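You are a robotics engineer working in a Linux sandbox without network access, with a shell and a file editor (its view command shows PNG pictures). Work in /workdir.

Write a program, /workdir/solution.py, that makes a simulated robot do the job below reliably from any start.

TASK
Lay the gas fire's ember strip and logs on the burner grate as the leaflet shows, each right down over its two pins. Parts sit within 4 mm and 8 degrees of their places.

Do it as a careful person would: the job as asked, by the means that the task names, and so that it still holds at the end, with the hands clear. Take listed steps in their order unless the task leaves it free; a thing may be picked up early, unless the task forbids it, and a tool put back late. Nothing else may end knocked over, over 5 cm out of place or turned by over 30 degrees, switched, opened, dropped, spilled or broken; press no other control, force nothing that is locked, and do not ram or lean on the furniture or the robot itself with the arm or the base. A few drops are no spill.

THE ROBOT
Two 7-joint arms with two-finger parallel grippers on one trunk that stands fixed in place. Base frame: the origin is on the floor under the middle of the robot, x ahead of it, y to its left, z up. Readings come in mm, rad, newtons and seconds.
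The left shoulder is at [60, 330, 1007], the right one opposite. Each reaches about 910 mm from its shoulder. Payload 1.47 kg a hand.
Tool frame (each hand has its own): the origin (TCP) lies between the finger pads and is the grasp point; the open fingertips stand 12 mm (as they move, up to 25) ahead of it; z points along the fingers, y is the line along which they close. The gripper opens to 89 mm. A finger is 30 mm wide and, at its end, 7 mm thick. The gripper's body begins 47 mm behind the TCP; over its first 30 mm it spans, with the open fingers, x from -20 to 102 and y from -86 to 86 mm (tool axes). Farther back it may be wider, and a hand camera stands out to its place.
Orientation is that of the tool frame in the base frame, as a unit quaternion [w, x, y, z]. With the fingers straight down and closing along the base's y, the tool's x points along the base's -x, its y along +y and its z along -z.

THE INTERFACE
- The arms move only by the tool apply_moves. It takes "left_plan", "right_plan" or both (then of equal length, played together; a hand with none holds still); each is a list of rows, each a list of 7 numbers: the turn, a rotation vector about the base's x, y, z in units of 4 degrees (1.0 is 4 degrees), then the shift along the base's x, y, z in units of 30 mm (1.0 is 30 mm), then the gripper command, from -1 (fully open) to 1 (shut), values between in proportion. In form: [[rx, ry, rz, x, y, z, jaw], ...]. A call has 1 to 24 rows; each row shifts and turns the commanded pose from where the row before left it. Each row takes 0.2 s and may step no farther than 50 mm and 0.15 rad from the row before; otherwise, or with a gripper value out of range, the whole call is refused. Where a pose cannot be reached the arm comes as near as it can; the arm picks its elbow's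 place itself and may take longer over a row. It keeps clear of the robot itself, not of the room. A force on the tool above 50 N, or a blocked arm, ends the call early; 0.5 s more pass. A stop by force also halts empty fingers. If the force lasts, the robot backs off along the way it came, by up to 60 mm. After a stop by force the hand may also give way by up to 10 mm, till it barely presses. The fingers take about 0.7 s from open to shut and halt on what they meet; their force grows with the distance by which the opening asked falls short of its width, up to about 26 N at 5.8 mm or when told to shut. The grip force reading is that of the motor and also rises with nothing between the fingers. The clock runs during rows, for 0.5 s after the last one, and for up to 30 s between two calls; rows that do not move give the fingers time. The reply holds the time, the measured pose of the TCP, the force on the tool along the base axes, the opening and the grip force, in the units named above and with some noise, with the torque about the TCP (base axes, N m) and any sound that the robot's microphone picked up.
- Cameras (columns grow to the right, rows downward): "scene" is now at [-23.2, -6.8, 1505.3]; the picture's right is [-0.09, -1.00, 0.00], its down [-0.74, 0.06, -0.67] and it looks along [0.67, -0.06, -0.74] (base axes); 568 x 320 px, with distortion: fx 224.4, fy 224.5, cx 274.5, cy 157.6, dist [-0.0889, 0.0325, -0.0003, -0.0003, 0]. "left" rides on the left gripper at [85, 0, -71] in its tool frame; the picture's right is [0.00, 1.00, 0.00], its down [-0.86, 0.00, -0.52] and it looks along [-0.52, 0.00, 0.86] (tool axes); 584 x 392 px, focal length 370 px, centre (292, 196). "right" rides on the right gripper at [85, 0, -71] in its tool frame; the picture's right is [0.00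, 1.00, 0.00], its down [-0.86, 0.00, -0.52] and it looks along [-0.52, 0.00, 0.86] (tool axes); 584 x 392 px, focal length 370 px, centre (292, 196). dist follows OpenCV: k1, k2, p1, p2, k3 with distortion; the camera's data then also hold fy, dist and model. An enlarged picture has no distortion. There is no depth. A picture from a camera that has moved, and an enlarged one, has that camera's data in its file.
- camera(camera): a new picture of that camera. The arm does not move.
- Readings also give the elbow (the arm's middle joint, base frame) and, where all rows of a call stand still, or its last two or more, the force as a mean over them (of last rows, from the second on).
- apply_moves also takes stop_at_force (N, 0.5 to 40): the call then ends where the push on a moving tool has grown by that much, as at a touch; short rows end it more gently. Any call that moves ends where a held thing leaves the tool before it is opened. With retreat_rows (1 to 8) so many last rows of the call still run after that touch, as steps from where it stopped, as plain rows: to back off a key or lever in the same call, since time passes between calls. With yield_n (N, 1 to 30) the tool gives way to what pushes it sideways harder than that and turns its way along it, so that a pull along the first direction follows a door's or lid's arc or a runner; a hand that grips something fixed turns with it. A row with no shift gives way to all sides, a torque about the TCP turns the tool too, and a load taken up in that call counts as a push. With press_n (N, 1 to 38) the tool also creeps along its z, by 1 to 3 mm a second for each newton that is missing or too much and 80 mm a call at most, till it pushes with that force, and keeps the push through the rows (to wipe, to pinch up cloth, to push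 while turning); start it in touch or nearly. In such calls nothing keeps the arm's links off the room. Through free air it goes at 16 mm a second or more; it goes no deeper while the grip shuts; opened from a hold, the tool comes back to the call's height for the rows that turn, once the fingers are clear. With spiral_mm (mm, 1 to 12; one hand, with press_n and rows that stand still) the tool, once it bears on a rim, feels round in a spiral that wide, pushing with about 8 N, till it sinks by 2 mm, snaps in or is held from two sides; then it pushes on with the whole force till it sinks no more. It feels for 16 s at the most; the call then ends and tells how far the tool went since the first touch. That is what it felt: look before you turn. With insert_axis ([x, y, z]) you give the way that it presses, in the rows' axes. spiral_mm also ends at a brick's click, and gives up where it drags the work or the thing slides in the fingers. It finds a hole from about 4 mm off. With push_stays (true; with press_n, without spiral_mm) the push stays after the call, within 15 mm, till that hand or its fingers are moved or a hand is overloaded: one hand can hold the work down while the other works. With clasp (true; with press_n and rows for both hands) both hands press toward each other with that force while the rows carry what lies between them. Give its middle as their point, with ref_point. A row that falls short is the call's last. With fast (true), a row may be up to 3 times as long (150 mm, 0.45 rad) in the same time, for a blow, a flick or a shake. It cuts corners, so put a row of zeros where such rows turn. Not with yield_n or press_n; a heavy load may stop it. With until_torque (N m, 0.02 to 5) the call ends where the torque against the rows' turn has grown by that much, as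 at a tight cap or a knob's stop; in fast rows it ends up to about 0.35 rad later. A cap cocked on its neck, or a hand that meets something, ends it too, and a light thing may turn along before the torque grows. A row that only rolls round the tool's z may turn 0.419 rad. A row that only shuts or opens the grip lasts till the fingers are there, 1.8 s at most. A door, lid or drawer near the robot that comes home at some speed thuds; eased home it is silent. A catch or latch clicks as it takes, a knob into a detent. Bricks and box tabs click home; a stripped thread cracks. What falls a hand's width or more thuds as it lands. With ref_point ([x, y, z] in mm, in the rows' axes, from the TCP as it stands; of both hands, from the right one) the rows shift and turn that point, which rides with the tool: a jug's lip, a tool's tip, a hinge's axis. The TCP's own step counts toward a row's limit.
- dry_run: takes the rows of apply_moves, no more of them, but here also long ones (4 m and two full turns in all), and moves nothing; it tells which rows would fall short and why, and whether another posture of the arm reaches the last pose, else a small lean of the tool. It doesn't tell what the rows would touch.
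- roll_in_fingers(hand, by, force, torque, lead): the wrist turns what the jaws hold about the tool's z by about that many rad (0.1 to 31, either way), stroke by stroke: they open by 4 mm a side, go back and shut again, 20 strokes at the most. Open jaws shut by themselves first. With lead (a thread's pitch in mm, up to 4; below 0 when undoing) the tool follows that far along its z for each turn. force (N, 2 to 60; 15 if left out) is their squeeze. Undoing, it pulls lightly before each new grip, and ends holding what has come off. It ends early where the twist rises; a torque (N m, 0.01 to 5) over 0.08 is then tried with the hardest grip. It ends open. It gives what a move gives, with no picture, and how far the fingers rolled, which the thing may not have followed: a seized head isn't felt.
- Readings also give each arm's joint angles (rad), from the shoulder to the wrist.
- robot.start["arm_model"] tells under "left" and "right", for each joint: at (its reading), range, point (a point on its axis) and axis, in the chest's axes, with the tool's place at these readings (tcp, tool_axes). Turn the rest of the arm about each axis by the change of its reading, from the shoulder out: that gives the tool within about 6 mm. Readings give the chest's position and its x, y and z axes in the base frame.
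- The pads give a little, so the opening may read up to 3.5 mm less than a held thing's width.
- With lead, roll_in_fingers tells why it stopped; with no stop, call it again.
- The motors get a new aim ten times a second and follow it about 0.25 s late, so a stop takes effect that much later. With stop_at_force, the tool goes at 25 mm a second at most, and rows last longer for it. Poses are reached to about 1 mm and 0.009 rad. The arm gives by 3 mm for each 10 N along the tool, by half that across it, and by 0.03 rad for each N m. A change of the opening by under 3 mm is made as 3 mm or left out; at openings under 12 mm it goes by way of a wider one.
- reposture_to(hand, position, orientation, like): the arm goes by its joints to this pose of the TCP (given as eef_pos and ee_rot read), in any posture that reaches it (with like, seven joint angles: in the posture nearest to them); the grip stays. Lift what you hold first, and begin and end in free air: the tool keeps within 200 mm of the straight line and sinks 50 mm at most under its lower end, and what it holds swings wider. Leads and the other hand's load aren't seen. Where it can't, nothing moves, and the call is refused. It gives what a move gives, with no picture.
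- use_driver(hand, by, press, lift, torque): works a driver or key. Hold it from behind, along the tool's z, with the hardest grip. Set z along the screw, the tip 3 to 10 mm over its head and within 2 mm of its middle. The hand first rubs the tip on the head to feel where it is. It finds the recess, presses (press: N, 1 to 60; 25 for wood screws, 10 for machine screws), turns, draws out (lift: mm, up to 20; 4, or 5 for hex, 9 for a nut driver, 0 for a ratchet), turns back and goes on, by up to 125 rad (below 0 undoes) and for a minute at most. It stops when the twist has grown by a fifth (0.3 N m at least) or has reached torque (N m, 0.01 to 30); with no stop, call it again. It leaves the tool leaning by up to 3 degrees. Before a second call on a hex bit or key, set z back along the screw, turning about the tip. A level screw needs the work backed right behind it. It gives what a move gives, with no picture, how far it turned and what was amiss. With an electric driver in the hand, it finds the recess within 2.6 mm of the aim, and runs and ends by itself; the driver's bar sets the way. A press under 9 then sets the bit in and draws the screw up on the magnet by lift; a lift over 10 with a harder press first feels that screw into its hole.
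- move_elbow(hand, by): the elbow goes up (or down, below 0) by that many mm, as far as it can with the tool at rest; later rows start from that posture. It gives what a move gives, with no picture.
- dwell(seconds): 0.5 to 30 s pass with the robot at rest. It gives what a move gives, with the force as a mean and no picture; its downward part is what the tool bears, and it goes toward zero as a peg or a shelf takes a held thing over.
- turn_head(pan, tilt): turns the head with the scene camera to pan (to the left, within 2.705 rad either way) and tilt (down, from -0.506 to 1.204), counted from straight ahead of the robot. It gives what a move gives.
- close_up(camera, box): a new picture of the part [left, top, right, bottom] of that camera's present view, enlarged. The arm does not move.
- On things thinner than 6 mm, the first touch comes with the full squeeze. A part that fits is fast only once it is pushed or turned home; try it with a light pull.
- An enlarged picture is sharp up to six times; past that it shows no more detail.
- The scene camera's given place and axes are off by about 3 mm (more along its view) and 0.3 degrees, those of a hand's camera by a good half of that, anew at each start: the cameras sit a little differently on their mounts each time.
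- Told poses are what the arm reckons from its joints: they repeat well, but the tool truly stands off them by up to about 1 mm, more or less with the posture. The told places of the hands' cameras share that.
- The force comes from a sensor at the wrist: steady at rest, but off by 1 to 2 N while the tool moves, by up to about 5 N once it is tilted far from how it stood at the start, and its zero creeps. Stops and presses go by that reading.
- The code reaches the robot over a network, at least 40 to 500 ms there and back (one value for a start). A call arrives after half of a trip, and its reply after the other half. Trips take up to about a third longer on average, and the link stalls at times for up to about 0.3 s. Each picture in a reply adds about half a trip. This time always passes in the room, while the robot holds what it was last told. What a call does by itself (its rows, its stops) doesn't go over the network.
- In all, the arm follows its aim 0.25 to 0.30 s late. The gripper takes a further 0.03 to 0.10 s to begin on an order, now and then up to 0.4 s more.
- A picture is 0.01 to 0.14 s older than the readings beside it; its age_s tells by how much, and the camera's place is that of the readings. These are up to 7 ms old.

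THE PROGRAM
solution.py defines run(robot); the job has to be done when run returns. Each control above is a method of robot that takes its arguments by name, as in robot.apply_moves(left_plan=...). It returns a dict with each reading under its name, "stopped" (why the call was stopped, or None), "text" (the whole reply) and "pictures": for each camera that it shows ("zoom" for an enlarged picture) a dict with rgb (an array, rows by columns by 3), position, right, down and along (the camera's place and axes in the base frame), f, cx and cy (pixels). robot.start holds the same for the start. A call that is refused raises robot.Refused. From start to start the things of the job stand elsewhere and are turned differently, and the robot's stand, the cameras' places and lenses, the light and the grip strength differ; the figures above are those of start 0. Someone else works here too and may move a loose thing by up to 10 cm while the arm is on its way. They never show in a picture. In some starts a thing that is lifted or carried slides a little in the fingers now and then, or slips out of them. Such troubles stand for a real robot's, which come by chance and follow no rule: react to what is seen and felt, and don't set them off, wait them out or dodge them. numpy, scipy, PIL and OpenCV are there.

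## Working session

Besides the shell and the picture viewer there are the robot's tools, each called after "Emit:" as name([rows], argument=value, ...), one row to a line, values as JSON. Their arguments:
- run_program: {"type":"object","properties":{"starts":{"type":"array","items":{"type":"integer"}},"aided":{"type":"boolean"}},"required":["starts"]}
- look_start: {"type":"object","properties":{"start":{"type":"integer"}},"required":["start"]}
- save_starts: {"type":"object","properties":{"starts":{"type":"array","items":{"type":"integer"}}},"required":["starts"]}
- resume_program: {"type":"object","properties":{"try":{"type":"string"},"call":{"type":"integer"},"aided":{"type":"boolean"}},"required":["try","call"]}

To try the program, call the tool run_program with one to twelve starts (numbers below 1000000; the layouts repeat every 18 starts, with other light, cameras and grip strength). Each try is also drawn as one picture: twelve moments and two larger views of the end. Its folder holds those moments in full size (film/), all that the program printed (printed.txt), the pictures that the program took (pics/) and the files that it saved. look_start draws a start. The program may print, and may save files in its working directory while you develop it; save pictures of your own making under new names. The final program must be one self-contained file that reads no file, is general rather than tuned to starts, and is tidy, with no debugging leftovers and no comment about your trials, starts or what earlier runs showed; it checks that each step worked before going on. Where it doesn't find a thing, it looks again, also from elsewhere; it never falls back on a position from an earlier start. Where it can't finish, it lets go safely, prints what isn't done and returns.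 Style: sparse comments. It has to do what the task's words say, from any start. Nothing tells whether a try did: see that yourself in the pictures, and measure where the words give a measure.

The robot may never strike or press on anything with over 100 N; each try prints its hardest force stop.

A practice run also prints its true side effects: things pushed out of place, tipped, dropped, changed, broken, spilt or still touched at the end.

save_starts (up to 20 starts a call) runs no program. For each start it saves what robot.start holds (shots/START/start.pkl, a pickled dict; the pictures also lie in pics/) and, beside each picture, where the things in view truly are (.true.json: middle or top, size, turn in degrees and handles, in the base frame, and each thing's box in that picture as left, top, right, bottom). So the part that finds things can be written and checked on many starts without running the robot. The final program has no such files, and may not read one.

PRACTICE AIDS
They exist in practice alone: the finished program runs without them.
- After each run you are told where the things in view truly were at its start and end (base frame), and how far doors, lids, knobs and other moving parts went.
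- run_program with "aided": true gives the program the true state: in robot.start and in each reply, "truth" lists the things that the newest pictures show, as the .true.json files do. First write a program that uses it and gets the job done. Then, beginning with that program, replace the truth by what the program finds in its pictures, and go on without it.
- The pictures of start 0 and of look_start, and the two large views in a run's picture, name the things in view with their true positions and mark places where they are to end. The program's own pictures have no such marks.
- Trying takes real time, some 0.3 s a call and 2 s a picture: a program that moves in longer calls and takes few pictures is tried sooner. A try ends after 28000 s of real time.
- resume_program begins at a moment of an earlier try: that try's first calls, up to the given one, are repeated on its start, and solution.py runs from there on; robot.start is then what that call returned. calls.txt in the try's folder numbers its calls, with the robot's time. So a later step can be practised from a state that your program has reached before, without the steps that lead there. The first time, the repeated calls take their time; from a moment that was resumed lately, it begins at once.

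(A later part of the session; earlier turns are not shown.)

```bash
cd /workdir && cat src/a_kit.py src/b_vision.py
```

```text
"""Lays a gas fire's ember strip and logs over their pins, in the leaflet's order.

Lengths are in mm. A part's frame lies in the middle of its underside, with x along it and z up.
The grate's lies on the table under the middle of the pan, with x toward the gas inlet and y away
from the prongs.
"""
import itertools
from collections import namedtuple
from functools import lru_cache

import cv2
import numpy as np
from scipy.optimize import least_squares
from scipy.spatial.transform import Rotation

TABLE_Z = 740.0
UP = np.array([0.0, 0.0, 1.0])
SIDE = {"left": 1.0, "right": -1.0}

HOLE_RADIUS = 4.4
PIN_HEIGHT = 19.0
BAR_TOP = 50.0
BACK, MIDDLE, FRONT = 63.3, -32.7, -82.7
GRATE = "burner grate"

# span: between its holes; studs: x of the pins that it carries; pins: (carrier, x, y) of those that it goes over
Part = namedtuple("Part", "name length width height span studs pins")
PARTS = {part.name: part for part in (
    Part("ember strip", 260, 28, 22, 150.0, (), ((GRATE, -75, FRONT), (GRATE, 75, FRONT))),
    Part("long oak log", 335, 53, 48, 300.0, (-50, 50), ((GRATE, -150, BACK), (GRATE, 150, BACK))),
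    Part("split log", 190, 47, 48, 150.0, (0,), ((GRATE, 0, MIDDLE), (GRATE, 150, MIDDLE))),
    Part("charred log", 125, 47, 48, 75.0, (0,), ((GRATE, -150, MIDDLE), (GRATE, -75, MIDDLE))),
    Part("grey log", 145, 39, 36, 99.2, (0,), (("split log", 0, 0), ("long oak log", 50, 0))),
    Part("birch log", 165, 39, 36, 114.55, (0,), (("charred log", 0, 0), ("long oak log", -50, 0))),
    Part("thin branch", 225, 29, 26, 143.75, (), (("birch log", 0, 0), ("grey log", 0, 0))),
)}
STEPS = (("ember strip", "long oak log"), ("split log", "charred log"), ("grey log", "birch log"), ("thin branch",))

# Mean and spread of (log green, log red/green, log green/blue), counted from the table top's.
COLOURS = {
    "ember strip": ((-0.69, 0.56, 0.34), (0.35, 0.11, 0.17)),
    "long oak log": ((-0.74, 0.15, 0.06), (0.22, 0.045, 0.07)),
    "split log": ((-0.02, 0.06, 0.14), (0.17, 0.035, 0.045)),
    "charred log": ((-1.12, -0.08, -0.24), (0.22, 0.03, 0.04)),
    "grey log": ((-0.37, -0.11, -0.25), (0.22, 0.03, 0.04)),
    "birch log": ((0.26, -0.13, -0.23), (0.19, 0.03, 0.04)),
    "thin branch": ((-0.71, 0.29, 0.13), (0.24, 0.055, 0.07)),
    GRATE: ((-0.86, -0.12, -0.23), (0.24, 0.03, 0.06)),
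    "table": ((0.0, 0.0, 0.0), (0.11, 0.022, 0.025)),
    "shadow": ((-0.35, 0.02, 0.0), (0.25, 0.035, 0.04)),
}


# ---------------------------------------------------------------- geometry

def unit(v):
    return v / (np.linalg.norm(v, axis=-1, keepdims=True) + 1e-12)


def rot(vector):
    return Rotation.from_rotvec(vector).as_matrix()


def rotvec(matrix):
    return Rotation.from_matrix(matrix).as_rotvec()


def pose(place=(0, 0, 0), axes=np.eye(3)):
    frame = np.zeros(np.broadcast_shapes(np.shape(place)[:-1], np.shape(axes)[:-2]) + (4, 4))
    frame[..., :3, :3], frame[..., :3, 3], frame[..., 3, 3] = axes, place, 1
    return frame


def twist(six):
    return pose(six[..., :3], rot(six[..., 3:]))


def level(place, yaw):
    return pose(place, rot(UP * yaw))


def yaw_of(frame):
    return np.arctan2(frame[1, 0], frame[0, 0])


def roll_of(frame):
    return np.arctan2(frame[2, 1], frame[2, 2])


def wrap(angle):
    return (angle + np.pi) % (2 * np.pi) - np.pi


def shifted(frame, by):
    return pose(by) @ frame


def apply(frame, points):
    return np.asarray(points) @ frame[:3, :3].T + frame[:3, 3]


def apply_all(frames, points):
    return points @ frames[:, :3, :3].transpose(0, 2, 1) + frames[:, None, :3, 3]


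def local(frame, points):
    return (np.asarray(points) - frame[:3, 3]) @ frame[:3, :3]


def lattice(*axes):
    return np.array(list(itertools.product(*axes)), float)


def tool_axes(heading, pitch=0.0, roll=0.0):
    """Fingers down, the camera toward heading; pitch lifts the camera's side, roll is about the heading."""
    angles = np.stack(np.broadcast_arrays(heading, roll, -pitch), -1)
    return Rotation.from_euler("ZXY", angles).as_matrix() * (1, -1, -1)


HALF_TURN = level((0, 0, 0), np.pi)
CORNERS = lattice((-1, 1), (-1, 1), (-1, 1))

# A box whose edges along x are rounded.
Solid = namedtuple("Solid", "frame half radius", defaults=(0.0,))


def distance(solids, points):
    nearest = np.full(points.shape[:-1], np.inf)
    for frame, half, radius in solids:
        x, y, z = np.moveaxis(np.abs(local(frame, points)) - half + (0, radius, radius), -1, 0)
        across = np.hypot(np.maximum(y, 0), np.maximum(z, 0)) + np.minimum(np.maximum(y, z), 0) - radius
        nearest = np.minimum(nearest, np.maximum(x, across))
    return nearest


def pin_solid(frame, x, y, z):
    return Solid(frame @ pose((x, y, z + PIN_HEIGHT / 2)), np.array([3.5, 3.5, PIN_HEIGHT / 2]))


def grate_body(frame):
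    solids = [Solid(frame @ pose((0, 0, 27.3)), np.array([178.8, 99.1, 12.0]))]
    for x in (-150, -75, 0, 75, 150):
        solids.append(Solid(frame @ pose((x, -11.65, 44.5)), np.array([5.6, 114.55, 5.2])))
        solids.append(Solid(frame @ pose((x, -126.5, 60.2), rot([0.44, 0, 0])), np.array([5.65, 4.15, 16.0])))
    return solids


def solids_of(name, frame):
    if name == GRATE:
        pins = [pin[1:] for part in PARTS.values() for pin in part.pins if pin[0] == GRATE]
        inlet = Solid(frame @ pose((192, 58, 26)), np.array([13.0, 10.0, 10.0]))
        return grate_body(frame) + [inlet] + [pin_solid(frame, x, y, BAR_TOP) for x, y in pins]
    part = PARTS[name]
    half = np.array([part.length, part.width, part.height]) / 2
    body = Solid(frame @ pose(UP * half[2]), half, 0.7 * half.min())
    return [body] + [pin_solid(frame, x, 0, part.height) for x in part.studs]


def holes_of(part):
    return lattice((-part.span / 2, part.span / 2), (0,), (part.height,))


def spine_of(part, count):
    return lattice(np.linspace(-0.5, 0.5, count) * part.length, (0,), (part.height / 2,))


def skin_of(part):
    around = np.arange(16) * np.pi / 8
    ring = np.stack([0 * around, np.cos(around) * part.width / 2, np.sin(around) * part.height / 2], 1)
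    return (spine_of(part, part.length // 10)[:, None] + ring).reshape(-1, 3)


def back_of(part):
    """Points all over the part's upper side."""
    points = lattice(np.arange(3, part.length - 3) - part.length / 2, np.linspace(-0.36, 0.36, 25) * part.width, (0,))
    points[:, 2] = part.height / 2 * (1 + (1 - abs(2 * points[:, 1] / part.width) ** 2.6) ** (1 / 2.6))
    return points


def middle_of(part, frame):
    return frame @ pose(UP * part.height / 2)


def rolled(part, frame, angle):
    return middle_of(part, frame) @ pose(axes=rot(np.multiply.outer(angle, (1.0, 0, 0)))) @ pose(-UP * part.height / 2)


def breadth(part, roll):
    """The part's width when rolled by that much."""
    return np.linalg.norm([part.width * np.cos(roll), part.height * np.sin(roll)], 1.6, axis=0)


def lying(part, roll):
    """The pose of the part that rests on the plane z = 0, rolled by that much."""
    return rolled(part, pose(UP * (breadth(part, roll + np.pi / 2) - part.height) / 2), roll)


def gap(part, one, other):
    """How far apart two poses put the part's holes, whichever end is which."""
    ends = np.vstack([holes_of(part), holes_of(part) * (1, 1, 0)])
    return min(np.linalg.norm(apply(one, ends) - apply(other, ends * (way, 1, 1)), axis=1).max() for way in (1, -1))


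def seat_of(part, frames):
    """Where the part belongs, given where its carriers are."""
    a, b = [apply(frames[name], (x, y, BAR_TOP if name == GRATE else PARTS[name].height)) for name, x, y in part.pins]
    return level((a + b) / 2, np.arctan2(b[1] - a[1], b[0] - a[0]))


# ---------------------------------------------------------------- seeing

class View:
    """A picture and its camera. mount is the camera's error as known so far, shared by its views."""

    def __init__(self, data, mount):
        self.data, self.mount = data, mount
        self.told = pose(data["position"], np.stack([data["right"], data["down"], data["along"]], 1))
        self.rgb = np.asarray(data["rgb"], np.float32)
        self.grey = self.rgb.mean(2)
        self.size = np.array(self.grey.shape[::-1])

    @property
    def frame(self):
        return self.told @ twist(self.mount)

    @property
    def eye(self):
        return self.frame[:3, 3]

    def project(self, points):
        data, seen = self.data, local(self.frame, points)
        xy = seen[..., :2] / np.maximum(seen[..., 2:], 1.0)
        if data.get("dist") is not None:
            square = np.minimum((xy ** 2).sum(-1, keepdims=True), 2.5)
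            xy = xy * (1 + data["dist"][0] * square + data["dist"][1] * square ** 2)
        return xy * (data["f"], data.get("fy", data["f"])) + (data["cx"], data["cy"])

    def border(self, points):
        """How many pixels the points lie inside the picture."""
        pixels = self.project(points)
        return np.minimum(pixels, self.size - pixels).min(-1)

    def sample(self, image, points):
        """The image at a list or a grid of points in the room; NaN outside the picture."""
        pixels = (self.project(points) - 0.5).astype(np.float32)
        grid = pixels if pixels.ndim == 3 else pixels[None]
        values = cv2.remap(image, grid, None, cv2.INTER_LINEAR, borderValue=(np.nan,) * 4)
        return values.reshape(pixels.shape[:-1] + image.shape[2:])

    def grain(self, point, coarseness):
        """The picture's pattern of that many mm at the distance of point, with even contrast."""
        blur = max(0.7, coarseness * self.data["f"] / np.linalg.norm(point - self.eye))
        band = cv2.GaussianBlur(np.log(self.grey + 8), (0, 0), blur)
        band -= cv2.GaussianBlur(band, (0, 0), 2.5 * blur)
        return band / np.sqrt(cv2.GaussianBlur(band ** 2, (0, 0), 4 * blur) + 2e-4)

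    def silhouette(self, solids):
        mask = np.zeros(self.grey.shape, np.float32)
        for solid in solids:
            pixels = np.clip(self.project(apply(solid.frame, CORNERS * solid.half)), -2e4, 2e4)
            cv2.fillConvexPoly(mask, cv2.convexHull(pixels.astype(np.int32)), 1.0)
        return mask


def at_height(eye, point, z):
    return eye + (point - eye) * (z - eye[2]) / (point[..., 2:] - eye[2])


# Says that points of a thing lie at those seen (camera frame) along the weights, which are 1 / uncertainty long.
Sighting = namedtuple("Sighting", "view points seen weights")


def sighting_of(view, point, place, across, along):
    """Says that point is at place, as uncertain as given across and along the line of sight."""
    seen = local(view.frame, place)
    side = unit(np.cross(seen, [0, 1, 0]))
    weights = np.array([side / across, np.cross(unit(seen), side) / across, unit(seen) / along])
    return Sighting(view, np.tile(point, (3, 1)), np.tile(seen, (3, 1)), weights)


def misfit(sighting, frame):
    view, points, seen, weights = sighting
    return ((local(view.frame, apply(frame, points)) - seen) * weights).sum(1)


def fit_pose(frame, sightings, play, pivot=None):
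    """Moves frame onto the sightings; play is how far it may shift and turn along the pivot's axes."""
    pivot = frame if pivot is None else pivot
    rest = np.linalg.inv(pivot) @ frame

    def moved(x):
        return pivot @ twist(x * play) @ rest

    def errors(x):
        return np.concatenate([misfit(sighting, moved(x)) for sighting in sightings] + [x])

    result = least_squares(errors, np.zeros(6), loss="soft_l1")
    return moved(result.x), np.abs(result.fun[:-6])


def fit_held(frame, pivot, slide, near, far):
    """The pose of a held part from the hand's own sightings and from others; slide is its play in the fingers."""
    arm = np.array([0.7, 0.7, 0.6, 0.002, 0.002, 0.003])
    rest = np.linalg.inv(pivot) @ frame

    def frames(x):
        slid = twist(x[:6] * slide) @ rest
        return pivot @ slid, pivot @ twist(x[6:] * arm) @ slid

    def errors(x):
        told, true = frames(x)
        return np.concatenate([misfit(s, told) for s in near] + [misfit(s, true) for s in far] + [x])

    return frames(least_squares(errors, np.zeros(12), loss="soft_l1").x)[1]


def climb(score, frame, pivot, spread):
    """The pose near frame that score, which takes many at once, likes best; and that score."""
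    random, rest = np.random.default_rng(0), np.linalg.inv(pivot) @ frame
    mean, scatter = np.zeros(6), np.diag(np.square(spread))
    for _ in range(10):
        tries = random.multivariate_normal(mean, scatter, 250)
        best = tries[np.argsort(-score(pivot @ twist(tries) @ rest))[:20]]
        mean, scatter = best.mean(0), 0.3 * scatter + 0.7 * (best - mean).T @ (best - mean) / len(best)
    frame = pivot @ twist(mean) @ rest
    return frame, score(frame[None])[0]


class Bark:
    """The pattern on a part's upper side, from a view in which its pose is known."""

    def __init__(self, part, view, frame):
        points = back_of(part)
        studs = [Solid(stud.frame, stud.half + 3) for stud in solids_of(part.name, frame)[1:]]
        points = points[view.sample(view.silhouette(studs), apply(frame, points)) == 0]
        self.points, self.view, self.frame = np.random.default_rng(0).permutation(points), view, frame

    def find(self, view, frame, pivot, spread):
        """The pattern near frame in another view: sightings of it, the part's pose and the likeness (1 at best)."""
        def pattern(frames):
            return unit(np.nan_to_num(view.sample(grain, apply_all(frames, points))))

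        def moved(x):
            return pivot @ twist((x - 1) * spread) @ np.linalg.inv(pivot) @ frame

        points = self.points[view.border(apply(frame, self.points)) > 10][:1200]
        if len(points) < 200:
            return [], frame, 0.0
        for coarseness in (1.2, 0.5):
            known = self.view.grain(apply(self.frame, points.mean(0)), coarseness)
            known = unit(self.view.sample(known, apply(self.frame, points)))
            grain = view.grain(apply(frame, points.mean(0)), coarseness)
            frame = climb(lambda frames: pattern(frames) @ known, frame, pivot, spread * (coarseness / 1.2) ** 1.5)[0]
        result = least_squares(lambda x: np.r_[pattern(moved(x)[None])[0] - known, 0.01 * (x - 1)], np.ones(6),
                               diff_step=0.02, loss="cauchy", f_scale=0.02, max_nfev=15)
        frame = moved(result.x)
        likeness = pattern(frame[None])[0] @ known
        doubt = 0.7 * np.exp(10 * max(0, 0.75 - likeness))
        return [sighting_of(view, point, apply(frame, point), doubt, np.inf) for point in points[:12]], frame, likeness


def dark_circles(view, guess, plane, reach):
    """Yields middle and radius of the hole-like circles near guess in the plane of two axes, the clearest first."""
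    pitch = 0.25 if reach < 20 else 0.5
    ticks = np.arange(-int((reach + 7) / pitch), int((reach + 7) / pitch) + 1) * pitch
    grid = np.stack(np.meshgrid(ticks, ticks), -1)
    scale = view.data["f"] / np.linalg.norm(guess - view.eye)
    grey = cv2.GaussianBlur(view.grey, (0, 0), max(0.6, 0.1 * scale))
< truncated lines 369-462 >
...- 14] + 10))
    sighting = Sighting(view, local(frame, points[good]), local(view.frame, lines[row, best][good]),
                        out[good] @ view.frame[:3, :3] / 0.3)
    return sighting, free.sum()


def fit_grate(views, frame, reaches, others=()):
    """The grate's pose refined on its outline, and the share of the outline that fits."""
    share = 0.0
    for reach in reaches:
        sightings, counts = zip(*[sight_grate(view, frame, reach, others) for view in views])
        frame, errors = fit_pose(frame, sightings, np.array([20, 20, 0, 0, 0, 0.2]))
        share = (errors < 4).sum() / max(sum(counts), 40)
    return frame, share


def calibrate(views, mounts, frame):
    """Fits the cameras' mounts and the grate's pose to all views of it; gives that pose and how well it fits."""
    mount_play = np.array([2.0, 2.0, 3.0, 0.004, 0.004, 0.004])
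    arm_play = np.array([0.5, 0.5, 0.5, 0.001, 0.001, 0.001])
    riding = [view.mount is not mounts["scene"] for view in views]

    def unpack(x):
        for mount, part in zip(mounts.values(), x[3:].reshape(-1, 6)):
            mount[:] = part * mount_play
        return frame @ level((20 * x[0], 20 * x[1], 0), 0.1 * x[2])

    def errors(x):
        grate, slack = unpack(x), x[21:].reshape(-1, 6) * arm_play
        return np.concatenate([0.3 * misfit(sighting, grate @ twist(six * rides))
                               for sighting, six, rides in zip(sightings, slack, riding)] + [x])

    x = np.zeros(21 + 6 * len(views))
    for reach in (12, 6, 3, 1.5):
        grate = unpack(x)
        sightings, counts = zip(*[sight_grate(view, grate, reach) for view in views])
        result = least_squares(errors, x, loss="soft_l1", max_nfev=8)
        x = result.x
    return unpack(x), (abs(result.fun[:-len(x)]) < 0.8).sum() / max(sum(counts), 40)


def tints(rgb):
    red, green, blue = np.moveaxis(np.log(rgb + 6), -1, 0)
    return np.stack([green, red - green, green - blue], -1)


def materials(colour):
    """Each material's chance, for tints counted from the table top's."""
    odds = {name: (1 + (((colour - mean) / spread) ** 2).sum(-1) / 6) ** -4.5 / np.prod(spread)
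            for name, (mean, spread) in COLOURS.items()}
    total = sum(odds.values()) + 1.0
    return {name: (value / total).astype(np.float32) for name, value in odds.items()}


class TableMap:
    """The views laid out flat a little above the table top, with each cell's likely material."""

    CELL = 3.0

    def __init__(self, views):
        self.eye = views[0].eye
        x, y = np.meshgrid(np.arange(400, 1150, self.CELL), np.arange(-900, 700, self.CELL))
        self.cells = np.dstack([x, y, np.full_like(x, TABLE_Z + 18)])
        layers = np.array([view.sample(cv2.GaussianBlur(view.rgb, (0, 0), 1.2), self.cells) for view in views])
        count = np.isfinite(layers).sum(0)
        self.covered = count[..., 0] > 0
        colour = tints(np.nansum(layers, 0) / np.maximum(count, 1))

        u, v, green = (x - 750) / 300, (y + 100) / 600, colour[..., 0]
        core = self.covered & (abs(u) < 0.8) & (abs(v) < 0.95)
        terms = np.dstack([u ** 0, u, v, u * u, u * v, v * v])
        table = np.median(colour[core & (green > np.percentile(green[core], 35))], axis=0)
        for _ in range(3):
            bare = core & (abs(colour - table) < (0.25, 0.05, 0.07)).all(2)
            normal = terms[bare].T @ terms[bare] + np.diag([1e-6, 5, 5, 20, 20, 20])
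            table = terms @ np.linalg.solve(normal, terms[bare].T @ colour[bare])
        self.colour = colour - table
        self.chance = {name: chance * self.covered for name, chance in materials(self.colour).items()}

    def table_top(self):
        """The table top's four corners."""
        bare = ((abs(self.colour) < (0.4, 0.06, 0.08)).all(2) & self.covered).astype(np.uint8)
        _, labels, stats, _ = cv2.connectedComponentsWithStats(cv2.morphologyEx(bare, cv2.MORPH_OPEN, np.ones((19, 19))))
        wide = (labels > 0) & (stats[labels, cv2.CC_STAT_AREA] > 2000)
        points = at_height(self.eye, self.cells[wide], TABLE_Z)[:, :2]
        return cv2.boxPoints(cv2.minAreaRect(points.astype(np.float32))).astype(float)

    def inside(self, corners):
        return edge_margin(corners, at_height(self.eye, self.cells, TABLE_Z)) > 0

    def leaflet(self, corners):
        """The leaning leaflet as solids: none where there is none."""
        pale = (self.colour[..., 0] > -0.1) & (self.colour[..., 1] < -0.08) & (self.colour[..., 2] < -0.14)
        pale &= self.covered & self.inside(corners)
        count, labels, stats, _ = cv2.connectedComponentsWithStats(pale.astype(np.uint8))
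        widths = stats[1:, cv2.CC_STAT_HEIGHT] * self.CELL
        if count < 2 or widths.max() < 250:
            return []
        sheet = labels == 1 + widths.argmax()
        rows = np.flatnonzero(sheet.any(1))
        foot = at_height(self.eye, self.cells[rows, sheet[rows].argmax(1)], TABLE_Z)
        step = foot[30:] - foot[:-30]
        slope = np.median(step[:, 0] / step[:, 1])
        ahead = np.percentile(foot[:, 0] - slope * foot[:, 1], 30)
        frame = level((ahead, 0, TABLE_Z), -np.arctan(slope)) @ pose(axes=rot([0, 0.42, 0]))
        eye, cells = local(frame, self.eye), local(frame, self.cells[sheet])
        middle = np.percentile(at_height(eye[::-1], cells[:, ::-1], 0)[:, 1], (1, 99)).mean()
        return [Solid(frame @ pose((40, middle, 150)), np.array([42.0, 220.0, 155.0]))]

    def changes(self, before):
        step = cv2.GaussianBlur(self.colour - before.colour, (0, 0), 1.0)
        return cv2.morphologyEx((abs(step) > (0.15, 0.05, 0.07)).any(2).astype(np.uint8), cv2.MORPH_CLOSE, np.ones((7, 7))) > 0

    def cell_of(self, points):
        return (at_height(self.eye, points, self.cells[0, 0, 2]) - self.cells[0, 0])[..., :2] / self.CELL

    def hidden_by(self, solids):
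        mask = np.zeros(self.covered.shape, np.uint8)
        for solid in solids:
            cells = self.cell_of(apply(solid.frame, CORNERS * solid.half))
            cv2.fillConvexPoly(mask, cv2.convexHull(cells.round().astype(np.int32)), 1)
        return mask > 0

    def find_bar(self, chance, length, width):
        """The rectangle that best covers a patch of chance: its score (1 at best), middle and yaw."""
        ticks = np.arange(-int(np.hypot(length, width) / 2 / self.CELL) - 9, 0.5) * self.CELL
        x, y = np.meshgrid(*[np.r_[ticks, -ticks[-2::-1]]] * 2)
        best = (-1.0, None, 0.0)
        for step, count in ((np.pi / 24, 12), (np.pi / 144, 4)):
            for yaw in best[2] + step * np.arange(-count, count):
                out = np.maximum(abs(x * np.cos(yaw) + y * np.sin(yaw)) - length / 2,
                                 abs(y * np.cos(yaw) - x * np.sin(yaw)) - width / 2)
                body, rim = np.clip(0.5 - out / 12, 0, 1), np.clip(1 - abs(out - 16) / 10, 0, 1)
                kernel = body / body.sum() - 0.8 * rim / rim.sum()
                score = cv2.filter2D(chance, -1, kernel, borderType=cv2.BORDER_CONSTANT)
                if score.max() > best[0]:
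                    best = (score.max(), self.cells[np.unravel_index(score.argmax(), score.shape)], yaw)
        return best

    def find_part(self, part, table, free, relief):
        """The part's rough pose in the free cells, on top of whatever is there; or None."""
        chance = (self.chance[part.name] + self.chance[GRATE] * (part.name == "charred log")) * (free & self.inside(table))
        score, middle, yaw = self.find_bar(chance, part.length, part.width * 1.2)
        if score < 0.3:
            return None
        middle = at_height(self.eye, middle, TABLE_Z + part.height / 2) - UP * part.height / 2
        shifts, turns = np.arange(-10, 11, 2), np.linspace(-50, 50, 21) / part.length
        frames = np.array([level(middle + (x, y, 0), yaw + turn) for x, y, turn in lattice(shifts, shifts, turns)])
        cells = self.cell_of(apply_all(frames, skin_of(part))).astype(np.float32)
        frame = frames[cv2.remap(cv2.GaussianBlur(chance, (0, 0), 1.5), cells, None, cv2.INTER_LINEAR).sum(1).argmax()]
        while relief.lack(apply(frame, spine_of(part, 30) * (0.8, 1, 1))) > 0 and frame[2, 3] < TABLE_Z + 150:
            frame = shifted(frame, 5 * unit(self.eye - middle))
        return frame


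def edge_margin(corners, points):
    """How far the points lie inside the rectangle with these corners."""
    inward = unit(corners.mean(0) - (corners + np.roll(corners, 1, 0)) / 2)
    return ((points[..., None, :2] - corners) * inward).sum(-1).min(-1)


class Witness:
    """What one view says about a part that may lie in any way. Each score takes many poses at once."""

    def __init__(self, part, view, table, others):
        self.part, self.view = part, view
        colour = tints(cv2.GaussianBlur(view.rgb, (0, 0), 1.0))
        top = lattice(range(400, 1150, 15), range(-900, 700, 15), (TABLE_Z,))
        bare = (edge_margin(table, top) > 20) & (view.sample(view.silhouette(others), top) == 0)
        bare = view.sample(colour, top[bare])
        self.colour = colour - np.median(bare[bare[:, 0] >= np.percentile(bare[:, 0], 35)], axis=0)
        self.chance = materials(self.colour)[part.name]
        self.maps = {}

    def pixels(self, frames, length):
        return length * self.view.data["f"] / np.linalg.norm(frames[0, :3, 3] - self.view.eye)

    def outline(self, frames, blur):
        """How much more of the part's colour lies inside its outline than around it."""
        if blur not in self.maps:
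            self.maps[blur] = cv2.GaussianBlur(self.chance, (0, 0), self.pixels(frames, blur)) - 0.4
        part, axis = self.part, frames[:, None, :3, 0]
        spine = apply_all(frames, spine_of(part, 16) * (1 - 2 * blur / part.length, 1, 1))
        sight = unit(spine - self.view.eye)
        side = unit(np.cross(axis, sight))
        slant = (axis * sight).sum(-1, keepdims=True)
        ahead, radius = np.cross(sight, side), (part.width + part.height) / 4 + 0.5
        inside = [spine + k * (radius - blur) * side for k in (-1, 0, 1)]
        outside = [spine + k * (radius + blur) * side for k in (-1, 1)]
        arc = np.linspace(-1.2, 1.2, 6)[:, None]
        for end, way in (([0], -1), ([-1], 1)):
            rim = spine[:, end] + radius * (np.sin(arc) * side[:, end] + way * np.cos(arc) * (abs(slant) * ahead)[:, end])
            inside.append(rim)
            outside.append(rim + 2 * way * blur * axis)
        inside, outside = [np.nan_to_num(self.view.sample(self.maps[blur], np.hstack(points))) for points in (inside, outside)]
        return inside.mean(1) - outside.mean(1)

    def mouths(self, frames):
        """The holes' mouths on the side that is turned to the camera, and how squarely it is."""
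        facing = (unit(self.view.eye - frames[:, :3, 3]) * frames[:, :3, 2]).sum(1)
        return holes_of(self.part) - UP * self.part.height * (facing < 0)[:, None, None], abs(facing)

    def holes(self, frames):
        """How much darker than their surroundings the mouths are."""
        def disc(width):
            return cv2.getStructuringElement(cv2.MORPH_ELLIPSE, (int(self.pixels(frames, width)) | 1,) * 2)

        dips = cv2.dilate(cv2.morphologyEx(self.colour[..., 0], cv2.MORPH_BLACKHAT, disc(13)), disc(4))
        mouths, facing = self.mouths(frames)
        beside = [self.view.sample(dips, apply_all(frames, mouths + (x, 0, 0))) for x in (0, -11, 11)]
        return (np.nan_to_num(beside[0] - np.maximum(*beside[1:]) - 0.1).clip(-0.1, 0.7)).sum(1) * (facing > 0.3) * facing ** 0.5

    def studs(self, frames):
        """How clearly something thin stands where the studs would be seen."""
        part, scores = self.part, []
        for frame in frames:
            points = apply(frame, lattice(part.studs, (0,), part.height + np.arange(5, 16, 2)))
            sight = unit(self.view.eye - points)
            rays = points[:, None] + np.arange(0, 90, 4)[:, None] * sight[:, None]
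            shown = distance(solids_of(part.name, frame)[:1], rays).min(1) > 2
            lines = points[:, None] + np.arange(-10, 11)[:, None] * unit(np.cross(frame[:3, 2], sight))[:, None]
            colour = self.view.sample(self.colour, lines) / (0.5, 0.15, 0.25)
            left, middle, right = colour[:, :9], colour[:, 6:15], colour[:, 12:]
            ridge = np.sqrt(((middle - left) * (middle - right)).sum(-1).clip(0, 1)) - 0.35
            scores.append(np.nan_to_num(ridge[shown]).sum(0).max() / len(points))
        return np.array(scores)

    def pattern(self, frames, bark):
        """How much likelier than not the upper side's pattern lies where it would be seen."""
        scores, spread = np.zeros(len(frames)), np.array([0.8, 0.6, 0.6, 0.06, 0.004, 0.004])
        for number, frame in enumerate(frames):
            facing = unit(self.view.eye - frame[:3, 3]) @ frame[:3, 2]
            if facing > 0.35:
                likeness = max(bark.find(self.view, turned, middle_of(self.part, turned), spread)[2]
                               for turned in (frame, frame @ HALF_TURN))
                scores[number] = (likeness - 0.2 - 0.3 * facing) * facing ** 2
        return scores


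def locate(part, witnesses, frame, bark):
    """The pose of a part that lies in any way near frame, and how clearly it is seen there (1 is enough)."""
    freedom = np.array([1, 1, 1, 0, 2 / part.length, 2 / part.length])
    frame = rolled(part, frame, -roll_of(frame))
    for blur, spread in ((8.0, 18.0), (4.0, 6.0), (2.0, 2.5)):
        frame, score = climb(lambda frames: np.mean([witness.outline(frames, blur) for witness in witnesses], 0),
                             frame, middle_of(part, frame), spread * freedom)
        if blur < 8 and abs(apply(frame, spine_of(part, 2))[:, 2] - part.height / 2 - TABLE_Z).max() < 10:
            frame, freedom = level((*frame[:2, 3], TABLE_Z), yaw_of(frame)), freedom * (1, 1, 0, 0, 0, 1)
    frames = rolled(part, frame, np.radians(np.arange(-90, 90, 4)))
    holes = sum(witness.holes(frames) for witness in witnesses)
    say("     outline %.2f holes %.2f" % (score, holes.max()))  #DBG
    clarity = min(score / 0.15, (score + 0.1 * holes.max()) / 0.42)
    frame, sightings = frames[holes.argmax() if holes.max() > 0.3 else 0], []
    for witness in witnesses:
        (mouths,), (facing,) = witness.mouths(frame[None])
        sightings += filter(None, (sight_hole(witness.view, frame, mouth, 7) for mouth in mouths if facing > 0.4))
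    pivot = middle_of(part, rolled(part, frame, -roll_of(frame)))
    frame = fit_pose(frame, sightings, freedom * (3, 1, 1, 0, 1.5, 1.5) + (0, 0, 0.5, 0.2, 0, 0), pivot)[0]
    frames = rolled(part, frame, np.array([0, np.pi]))
    odds = 0.02 * frames[:, 2, 2]
    for witness in witnesses:
        odds += witness.studs(frames) if part.studs else witness.pattern(frames, bark) if bark else 0
    say("     sightings %d odds" % len(sightings), "%.2f %.2f" % tuple(odds))  #DBG
    return frames[odds.argmax()], clarity
```

Emit:
run_program(starts=[74,75,76,77,78,79,80,81,82,83,84,85], aided=true)

```text
start 74: the program ran to its end; ended at 571 s after 379 calls; force stops 0; side effects: none; picture: runs/025_start74/film.png
truly, at the start (base frame, mm): burner grate middle [655.0, -128.0, 778.0], turned -89.0 degrees; ember strip middle [677.0, 255.0, 751.0], turned 14.0 degrees; long oak log middle [724.0, 145.0, 773.0], turned 4.0 degrees; charred log middle [656.0, -589.0, 773.0], turned -74.0 degrees; split log middle [632.0, -375.0, 773.0], turned 0.0 degrees; birch log middle [602.0, -445.0, 767.0], turned -5.0 degrees; grey log middle [684.0, 394.0, 767.0], turned -17.0 degrees; thin branch middle [842.0, -222.0, 753.0], turned -104.0 degrees
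truly, at the end (base frame, mm): burner grate middle [655.0, -128.0, 778.0], turned -89.0 degrees; ember strip middle [590.0, -117.0, 801.0], turned -89.0 degrees; long oak log middle [736.0, -113.0, 823.0], turned 91.0 degrees; charred log middle [638.0, -3.0, 823.0], turned 91.0 degrees; split log middle [642.0, -191.0, 823.0], turned 91.0 degrees; birch log middle [686.0, -33.0, 865.0], turned -32.0 degrees; grey log middle [690.0, -177.0, 865.0], turned 16.0 degrees; thin branch middle [687.0, -105.0, 887.0], turned -89.0 degrees
Setback: the long oak log is no longer where it was.
All seven parts are down over their pins.
laid 7 calls 379 real 688

start 75: the program ran to its end; ended at 463 s after 300 calls; force stops 0; side effects: none; picture: runs/025_start75/film.png
truly, at the start (base frame, mm): burner grate middle [671.0, -164.0, 778.0], turned -85.0 degrees; ember strip middle [685.0, 187.0, 751.0], turned 179.0 degrees; long oak log middle [710.0, 95.0, 773.0], turned 0.0 degrees; charred log middle [663.0, -663.0, 773.0], turned 179.0 degrees; split log middle [626.0, -413.0, 773.0], turned 3.0 degrees; birch log middle [661.0, -522.0, 767.0], turned -28.0 degrees; grey log middle [649.0, 298.0, 767.0], turned 57.0 degrees; thin branch middle [864.0, -233.0, 753.0], turned -87.0 degrees
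truly, at the end (base frame, mm): burner grate middle [671.0, -164.0, 778.0], turned -85.0 degrees; ember strip middle [605.0, -158.0, 801.0], turned -85.0 degrees; long oak log middle [751.0, -145.0, 823.0], turned 95.0 degrees; charred log middle [646.0, -41.0, 823.0], turned -85.0 degrees; split log middle [661.0, -228.0, 823.0], turned 95.0 degrees; birch log middle [697.0, -69.0, 865.0], turned -28.0 degrees; grey log middle [708.0, -211.0, 865.0], turned 20.0 degrees; thin branch middle [702.0, -140.0, 887.0], turned -85.0 degrees
All seven parts are down over their pins.
laid 7 calls 300 real 583

start 76: the program ran to its end; ended at 445 s after 309 calls; force stops 0; side effects: none; picture: runs/025_start76/film.png
truly, at the start (base frame, mm): burner grate middle [685.0, -117.0, 778.0], turned -83.0 degrees; ember strip middle [690.0, 224.0, 751.0], turned -2.0 degrees; long oak log middle [701.0, 150.0, 773.0], turned 5.0 degrees; charred log middle [614.0, -564.0, 773.0], turned -43.0 degrees; split log middle [696.0, -377.0, 773.0], turned 3.0 degrees; birch log middle [671.0, -454.0, 767.0], turned -8.0 degrees; grey log middle [729.0, 334.0, 767.0], turned 70.0 degrees; thin branch middle [854.0, -570.0, 753.0], turned 161.0 degrees
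truly, at the end (base frame, mm): burner grate middle [685.0, -117.0, 778.0], turned -83.0 degrees; ember strip middle [618.0, -112.0, 801.0], turned -83.0 degrees; long oak log middle [763.0, -96.0, 823.0], turned 97.0 degrees; charred log middle [655.0, 5.0, 823.0], turned 97.0 degrees; split log middle [677.0, -181.0, 823.0], turned -83.0 degrees; birch log middle [706.0, -20.0, 865.0], turned -26.0 degrees; grey log middle [723.0, -164.0, 865.0], turned 21.0 degrees; thin branch middle [714.0, -91.0, 887.0], turned -83.0 degrees
All seven parts are down over their pins.
laid 7 calls 309 real 574

start 77: the program ran to its end; ended at 467 s after 365 calls; force stops 0; side effects: none; picture: runs/025_start77/film.png
truly, at the start (base frame, mm): burner grate middle [727.0, -169.0, 778.0], turned -97.0 degrees; ember strip middle [707.0, 183.0, 751.0], turned -4.0 degrees; long oak log middle [738.0, 93.0, 773.0], turned -4.0 degrees; charred log middle [597.0, -663.0, 773.0], turned 116.0 degrees; split log middle [652.0, -423.0, 773.0], turned -3.0 degrees; birch log middle [620.0, -499.0, 767.0], turned -170.0 degrees; grey log middle [637.0, 271.0, 767.0], turned 159.0 degrees; thin branch middle [812.0, -568.0, 753.0], turned 90.0 degrees
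truly, at the end (base frame, mm): burner grate middle [727.0, -169.0, 778.0], turned -97.0 degrees; ember strip middle [663.0, -148.0, 801.0], turned -97.0 degrees; long oak log middle [808.0, -167.0, 823.0], turned 83.0 degrees; charred log middle [727.0, -43.0, 823.0], turned 83.0 degrees; split log middle [704.0, -230.0, 823.0], turned 83.0 degrees; birch log middle [770.0, -80.0, 865.0], turned 139.0 degrees; grey log middle [752.0, -223.0, 865.0], turned -173.0 degrees; thin branch middle [760.0, -151.0, 887.0], turned -97.0 degrees
Setback: the fingers missed the ember strip.
All seven parts are down over their pins.
laid 7 calls 365 real 616

start 78: the program ran to its end; ended at 518 s after 362 calls; force stops 0; side effects: none; picture: runs/025_start78/film.png
truly, at the start (base frame, mm): burner grate middle [666.0, -144.0, 778.0], turned -89.0 degrees; ember strip middle [752.0, 208.0, 751.0], turned -8.0 degrees; long oak log middle [691.0, 99.0, 773.0], turned 1.0 degrees; charred log middle [574.0, -675.0, 773.0], turned 2.0 degrees; split log middle [686.0, -401.0, 773.0], turned 3.0 degrees; birch log middle [677.0, -506.0, 767.0], turned -15.0 degrees; grey log middle [646.0, 346.0, 767.0], turned -56.0 degrees; thin branch middle [889.0, -366.0, 753.0], turned 120.0 degrees
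truly, at the end (base frame, mm): burner grate middle [666.0, -144.0, 778.0], turned -89.0 degrees; ember strip middle [601.0, -133.0, 801.0], turned -89.0 degrees; long oak log middle [746.0, -129.0, 823.0], turned 91.0 degrees; charred log middle [648.0, -19.0, 823.0], turned 91.0 degrees; split log middle [653.0, -206.0, 823.0], turned -89.0 degrees; birch log middle [697.0, -49.0, 865.0], turned -32.0 degrees; grey log middle [701.0, -193.0, 865.0], turned 16.0 degrees; thin branch middle [698.0, -121.0, 887.0], turned 91.0 degrees
Setback: the fingers met something over the ember strip.
All seven parts are down over their pins.
laid 7 calls 362 real 654

start 79: the program ran to its end; ended at 563 s after 345 calls; force stops 0; side effects: none; picture: runs/025_start79/film.png
truly, at the start (base frame, mm): burner grate middle [681.0, -95.0, 778.0], turned -92.0 degrees; ember strip middle [711.0, 232.0, 751.0], turned -1.0 degrees; long oak log middle [704.0, 160.0, 773.0], turned 0.0 degrees; charred log middle [630.0, -593.0, 773.0], turned 34.0 degrees; split log middle [668.0, -372.0, 773.0], turned 0.0 degrees; birch log middle [669.0, -454.0, 767.0], turned 13.0 degrees; grey log middle [691.0, 351.0, 767.0], turned 74.0 degrees; thin branch middle [853.0, -505.0, 753.0], turned 80.0 degrees
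truly, at the end (base frame, mm): burner grate middle [681.0, -95.0, 778.0], turned -92.0 degrees; ember strip middle [616.0, -81.0, 801.0], turned -92.0 degrees; long oak log middle [762.0, -86.0, 823.0], turned 88.0 degrees; charred log middle [670.0, 30.0, 823.0], turned 88.0 degrees; split log middle [664.0, -158.0, 823.0], turned 88.0 degrees; birch log middle [716.0, -2.0, 865.0], turned -35.0 degrees; grey log middle [711.0, -147.0, 865.0], turned 13.0 degrees; thin branch middle [713.0, -74.0, 887.0], turned -92.0 degrees
Setback: the split log is no longer where it was.
All seven parts are down over their pins.
laid 7 calls 345 real 684

start 80: the program ran to its end; ended at 580 s after 371 calls; force stops 0; side effects: none; picture: runs/025_start80/film.png
truly, at the start (base frame, mm): burner grate middle [717.0, 15.0, 778.0], turned 1.0 degrees; ember strip middle [669.0, 276.0, 751.0], turned 2.0 degrees; long oak log middle [727.0, 213.0, 773.0], turned 0.0 degrees; charred log middle [591.0, -531.0, 773.0], turned 147.0 degrees; split log middle [628.0, -248.0, 773.0], turned 2.0 degrees; birch log middle [661.0, -416.0, 767.0], turned -13.0 degrees; grey log middle [709.0, 433.0, 767.0], turned -33.0 degrees; thin branch middle [818.0, -379.0, 753.0], turned -106.0 degrees
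truly, at the end (base frame, mm): burner grate middle [717.0, 15.0, 778.0], turned 1.0 degrees; ember strip middle [707.0, -51.0, 801.0], turned 1.0 degrees; long oak log middle [704.0, 95.0, 823.0], turned 1.0 degrees; charred log middle [594.0, -3.0, 823.0], turned -178.0 degrees; split log middle [781.0, 1.0, 823.0], turned 2.0 degrees; birch log middle [624.0, 46.0, 865.0], turned 59.0 degrees; grey log middle [767.0, 48.0, 865.0], turned -75.0 degrees; thin branch middle [696.0, 47.0, 887.0], turned -179.0 degrees
Setback: the fingers missed the birch log.
All seven parts are down over their pins.
laid 7 calls 371 real 700

start 81: the program ran to its end; ended at 591 s after 337 calls; force stops 0; side effects: none; picture: runs/025_start81/film.png
truly, at the start (base frame, mm): burner grate middle [677.0, -119.0, 778.0], turned 86.0 degrees; ember strip middle [748.0, 220.0, 751.0], turned 6.0 degrees; long oak log middle [748.0, 131.0, 773.0], turned -1.0 degrees; charred log middle [664.0, -643.0, 773.0], turned 156.0 degrees; split log middle [635.0, -361.0, 773.0], turned -1.0 degrees; birch log middle [640.0, -510.0, 767.0], turned -39.0 degrees; grey log middle [681.0, 300.0, 767.0], turned -5.0 degrees; thin branch middle [908.0, -516.0, 753.0], turned 179.0 degrees
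truly, at the end (base frame, mm): burner grate middle [677.0, -119.0, 778.0], turned 86.0 degrees; ember strip middle [740.0, -135.0, 801.0], turned 86.0 degrees; long oak log middle [595.0, -125.0, 823.0], turned -94.0 degrees; charred log middle [683.0, -244.0, 823.0], turned -94.0 degrees; split log middle [696.0, -57.0, 823.0], turned 86.0 degrees; birch log middle [638.0, -209.0, 865.0], turned -37.0 degrees; grey log middle [648.0, -66.0, 865.0], turned 11.0 degrees; thin branch middle [643.0, -137.0, 887.0], turned -94.0 degrees
Setback: the right hand didn't arrive: stopped in row 5 (right hand): the held thing left the tool; the commanded pose is now the measured one.
All seven parts are down over their pins.
laid 7 calls 337 real 716

start 82: the program ran to its end; ended at 665 s after 489 calls; force stops 0; side effects: none; picture: runs/025_start82/film.png
truly, at the start (base frame, mm): burner grate middle [696.0, -63.0, 778.0], turned -94.0 degrees; ember strip middle [699.0, 280.0, 751.0], turned 2.0 degrees; long oak log middle [742.0, 200.0, 773.0], turned -1.0 degrees; charred log middle [732.0, -601.0, 773.0], turned -87.0 degrees; split log middle [647.0, -314.0, 773.0], turned -1.0 degrees; birch log middle [665.0, -411.0, 767.0], turned -1.0 degrees; grey log middle [656.0, 377.0, 767.0], turned 23.0 degrees; thin branch middle [878.0, -445.0, 753.0], turned 97.0 degrees
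truly, at the end (base frame, mm): burner grate middle [696.0, -63.0, 778.0], turned -94.0 degrees; ember strip middle [631.0, -46.0, 801.0], turned -94.0 degrees; long oak log middle [777.0, -57.0, 823.0], turned -95.0 degrees; charred log middle [690.0, 63.0, 823.0], turned 86.0 degrees; split log middle [676.0, -125.0, 823.0], turned 86.0 degrees; birch log middle [735.0, 28.0, 865.0], turned -38.0 degrees; grey log middle [724.0, -115.0, 865.0], turned 10.0 degrees; thin branch middle [729.0, -43.0, 887.0], turned 86.0 degrees
Setback: the right hand didn't arrive: stopped in row 7 (right hand): the held thing left the tool; the commanded pose is now the measured one.
Setback: the right hand didn't arrive: stopped in row 5 (right hand): the held thing left the tool; the commanded pose is now the measured one.
Setback: the right hand didn't arrive: stopped in row 4 (right hand): the held thing left the tool; the commanded pose is now the measured one.
Setback: the right hand didn't arrive: stopped in row 7 (right hand): the held thing left the tool; the commanded pose is now the measured one.
All seven parts are down over their pins.
laid 7 calls 489 real 808

start 83: the program ran to its end; ended at 660 s after 385 calls; force stops 1, the hardest at 50 N; side effects: none; picture: runs/025_start83/film.png
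truly, at the start (base frame, mm): burner grate middle [663.0, -162.0, 778.0], turned -89.0 degrees; ember strip middle [777.0, 201.0, 751.0], turned 6.0 degrees; long oak log middle [712.0, 102.0, 773.0], turned 1.0 degrees; charred log middle [650.0, -626.0, 773.0], turned 21.0 degrees; split log middle [625.0, -420.0, 773.0], turned -1.0 degrees; birch log middle [603.0, -521.0, 767.0], turned -9.0 degrees; grey log middle [703.0, 346.0, 767.0], turned 36.0 degrees; thin branch middle [882.0, -516.0, 753.0], turned -99.0 degrees; drip pan middle [575.0, 874.0, 745.0], turned -90.0 degrees
truly, at the end (base frame, mm): burner grate middle [663.0, -162.0, 778.0], turned -89.0 degrees; ember strip middle [596.0, -151.0, 801.0], turned -89.0 degrees; long oak log middle [743.0, -147.0, 823.0], turned 91.0 degrees; charred log middle [645.0, -37.0, 823.0], turned 91.0 degrees; split log middle [650.0, -225.0, 823.0], turned 91.0 degrees; birch log middle [694.0, -66.0, 865.0], turned -32.0 degrees; grey log middle [697.0, -211.0, 865.0], turned 16.0 degrees; thin branch middle [695.0, -139.0, 887.0], turned -89.0 degrees
Setback: the left hand didn't arrive: stopped in row 3 (left hand): the force on the tool passed its limit at 50 N (the readings are from after the stop); the commanded pose is now the measured one.
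All seven parts are down over their pins.
laid 7 calls 385 real 757

start 84: the program ran to its end; ended at 528 s after 313 calls; force stops 0; side effects: none; picture: runs/025_start84/film.png
truly, at the start (base frame, mm): burner grate middle [708.0, -103.0, 778.0], turned -84.0 degrees; ember strip middle [668.0, 255.0, 751.0], turned 6.0 degrees; long oak log middle [710.0, 145.0, 773.0], turned 0.0 degrees; charred log middle [633.0, -613.0, 773.0], turned -18.0 degrees; split log middle [735.0, -348.0, 773.0], turned 1.0 degrees; birch log middle [618.0, -453.0, 767.0], turned 174.0 degrees; grey log middle [648.0, 421.0, 767.0], turned 125.0 degrees
truly, at the end (base frame, mm): burner grate middle [708.0, -103.0, 778.0], turned -84.0 degrees; ember strip middle [642.0, -98.0, 801.0], turned 96.0 degrees; long oak log middle [787.0, -84.0, 823.0], turned 96.0 degrees; charred log middle [680.0, 19.0, 823.0], turned 96.0 degrees; split log middle [699.0, -168.0, 823.0], turned -85.0 degrees; birch log middle [731.0, -7.0, 865.0], turned 153.0 degrees; grey log middle [744.0, -150.0, 865.0], turned -160.0 degrees; thin branch middle [737.0, -79.0, 887.0], turned -85.0 degrees
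All seven parts are down over their pins.
laid 7 calls 313 real 655

start 85: the program ran to its end; ended at 533 s after 304 calls; force stops 0; side effects: none; picture: runs/025_start85/film.png
truly, at the start (base frame, mm): burner grate middle [737.0, -179.0, 778.0], turned -175.0 degrees; ember strip middle [694.0, 134.0, 751.0], turned 10.0 degrees; long oak log middle [726.0, 44.0, 773.0], turned -2.0 degrees; charred log middle [690.0, -659.0, 773.0], turned 175.0 degrees; split log middle [655.0, -456.0, 773.0], turned 175.0 degrees; birch log middle [632.0, -545.0, 767.0], turned 6.0 degrees; grey log middle [600.0, 215.0, 767.0], turned 6.0 degrees; thin branch middle [838.0, -560.0, 753.0], turned 102.0 degrees
truly, at the end (base frame, mm): burner grate middle [737.0, -179.0, 778.0], turned -175.0 degrees; ember strip middle [743.0, -112.0, 801.0], turned 6.0 degrees; long oak log middle [757.0, -257.0, 823.0], turned 5.0 degrees; charred log middle [859.0, -152.0, 823.0], turned -175.0 degrees; split log middle [672.0, -168.0, 823.0], turned -175.0 degrees; birch log middle [832.0, -202.0, 865.0], turned 63.0 degrees; grey log middle [690.0, -216.0, 865.0], turned -70.0 degrees; thin branch middle [761.0, -208.0, 887.0], turned -174.0 degrees
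All seven parts are down over their pins.
laid 7 calls 304 real 626
```

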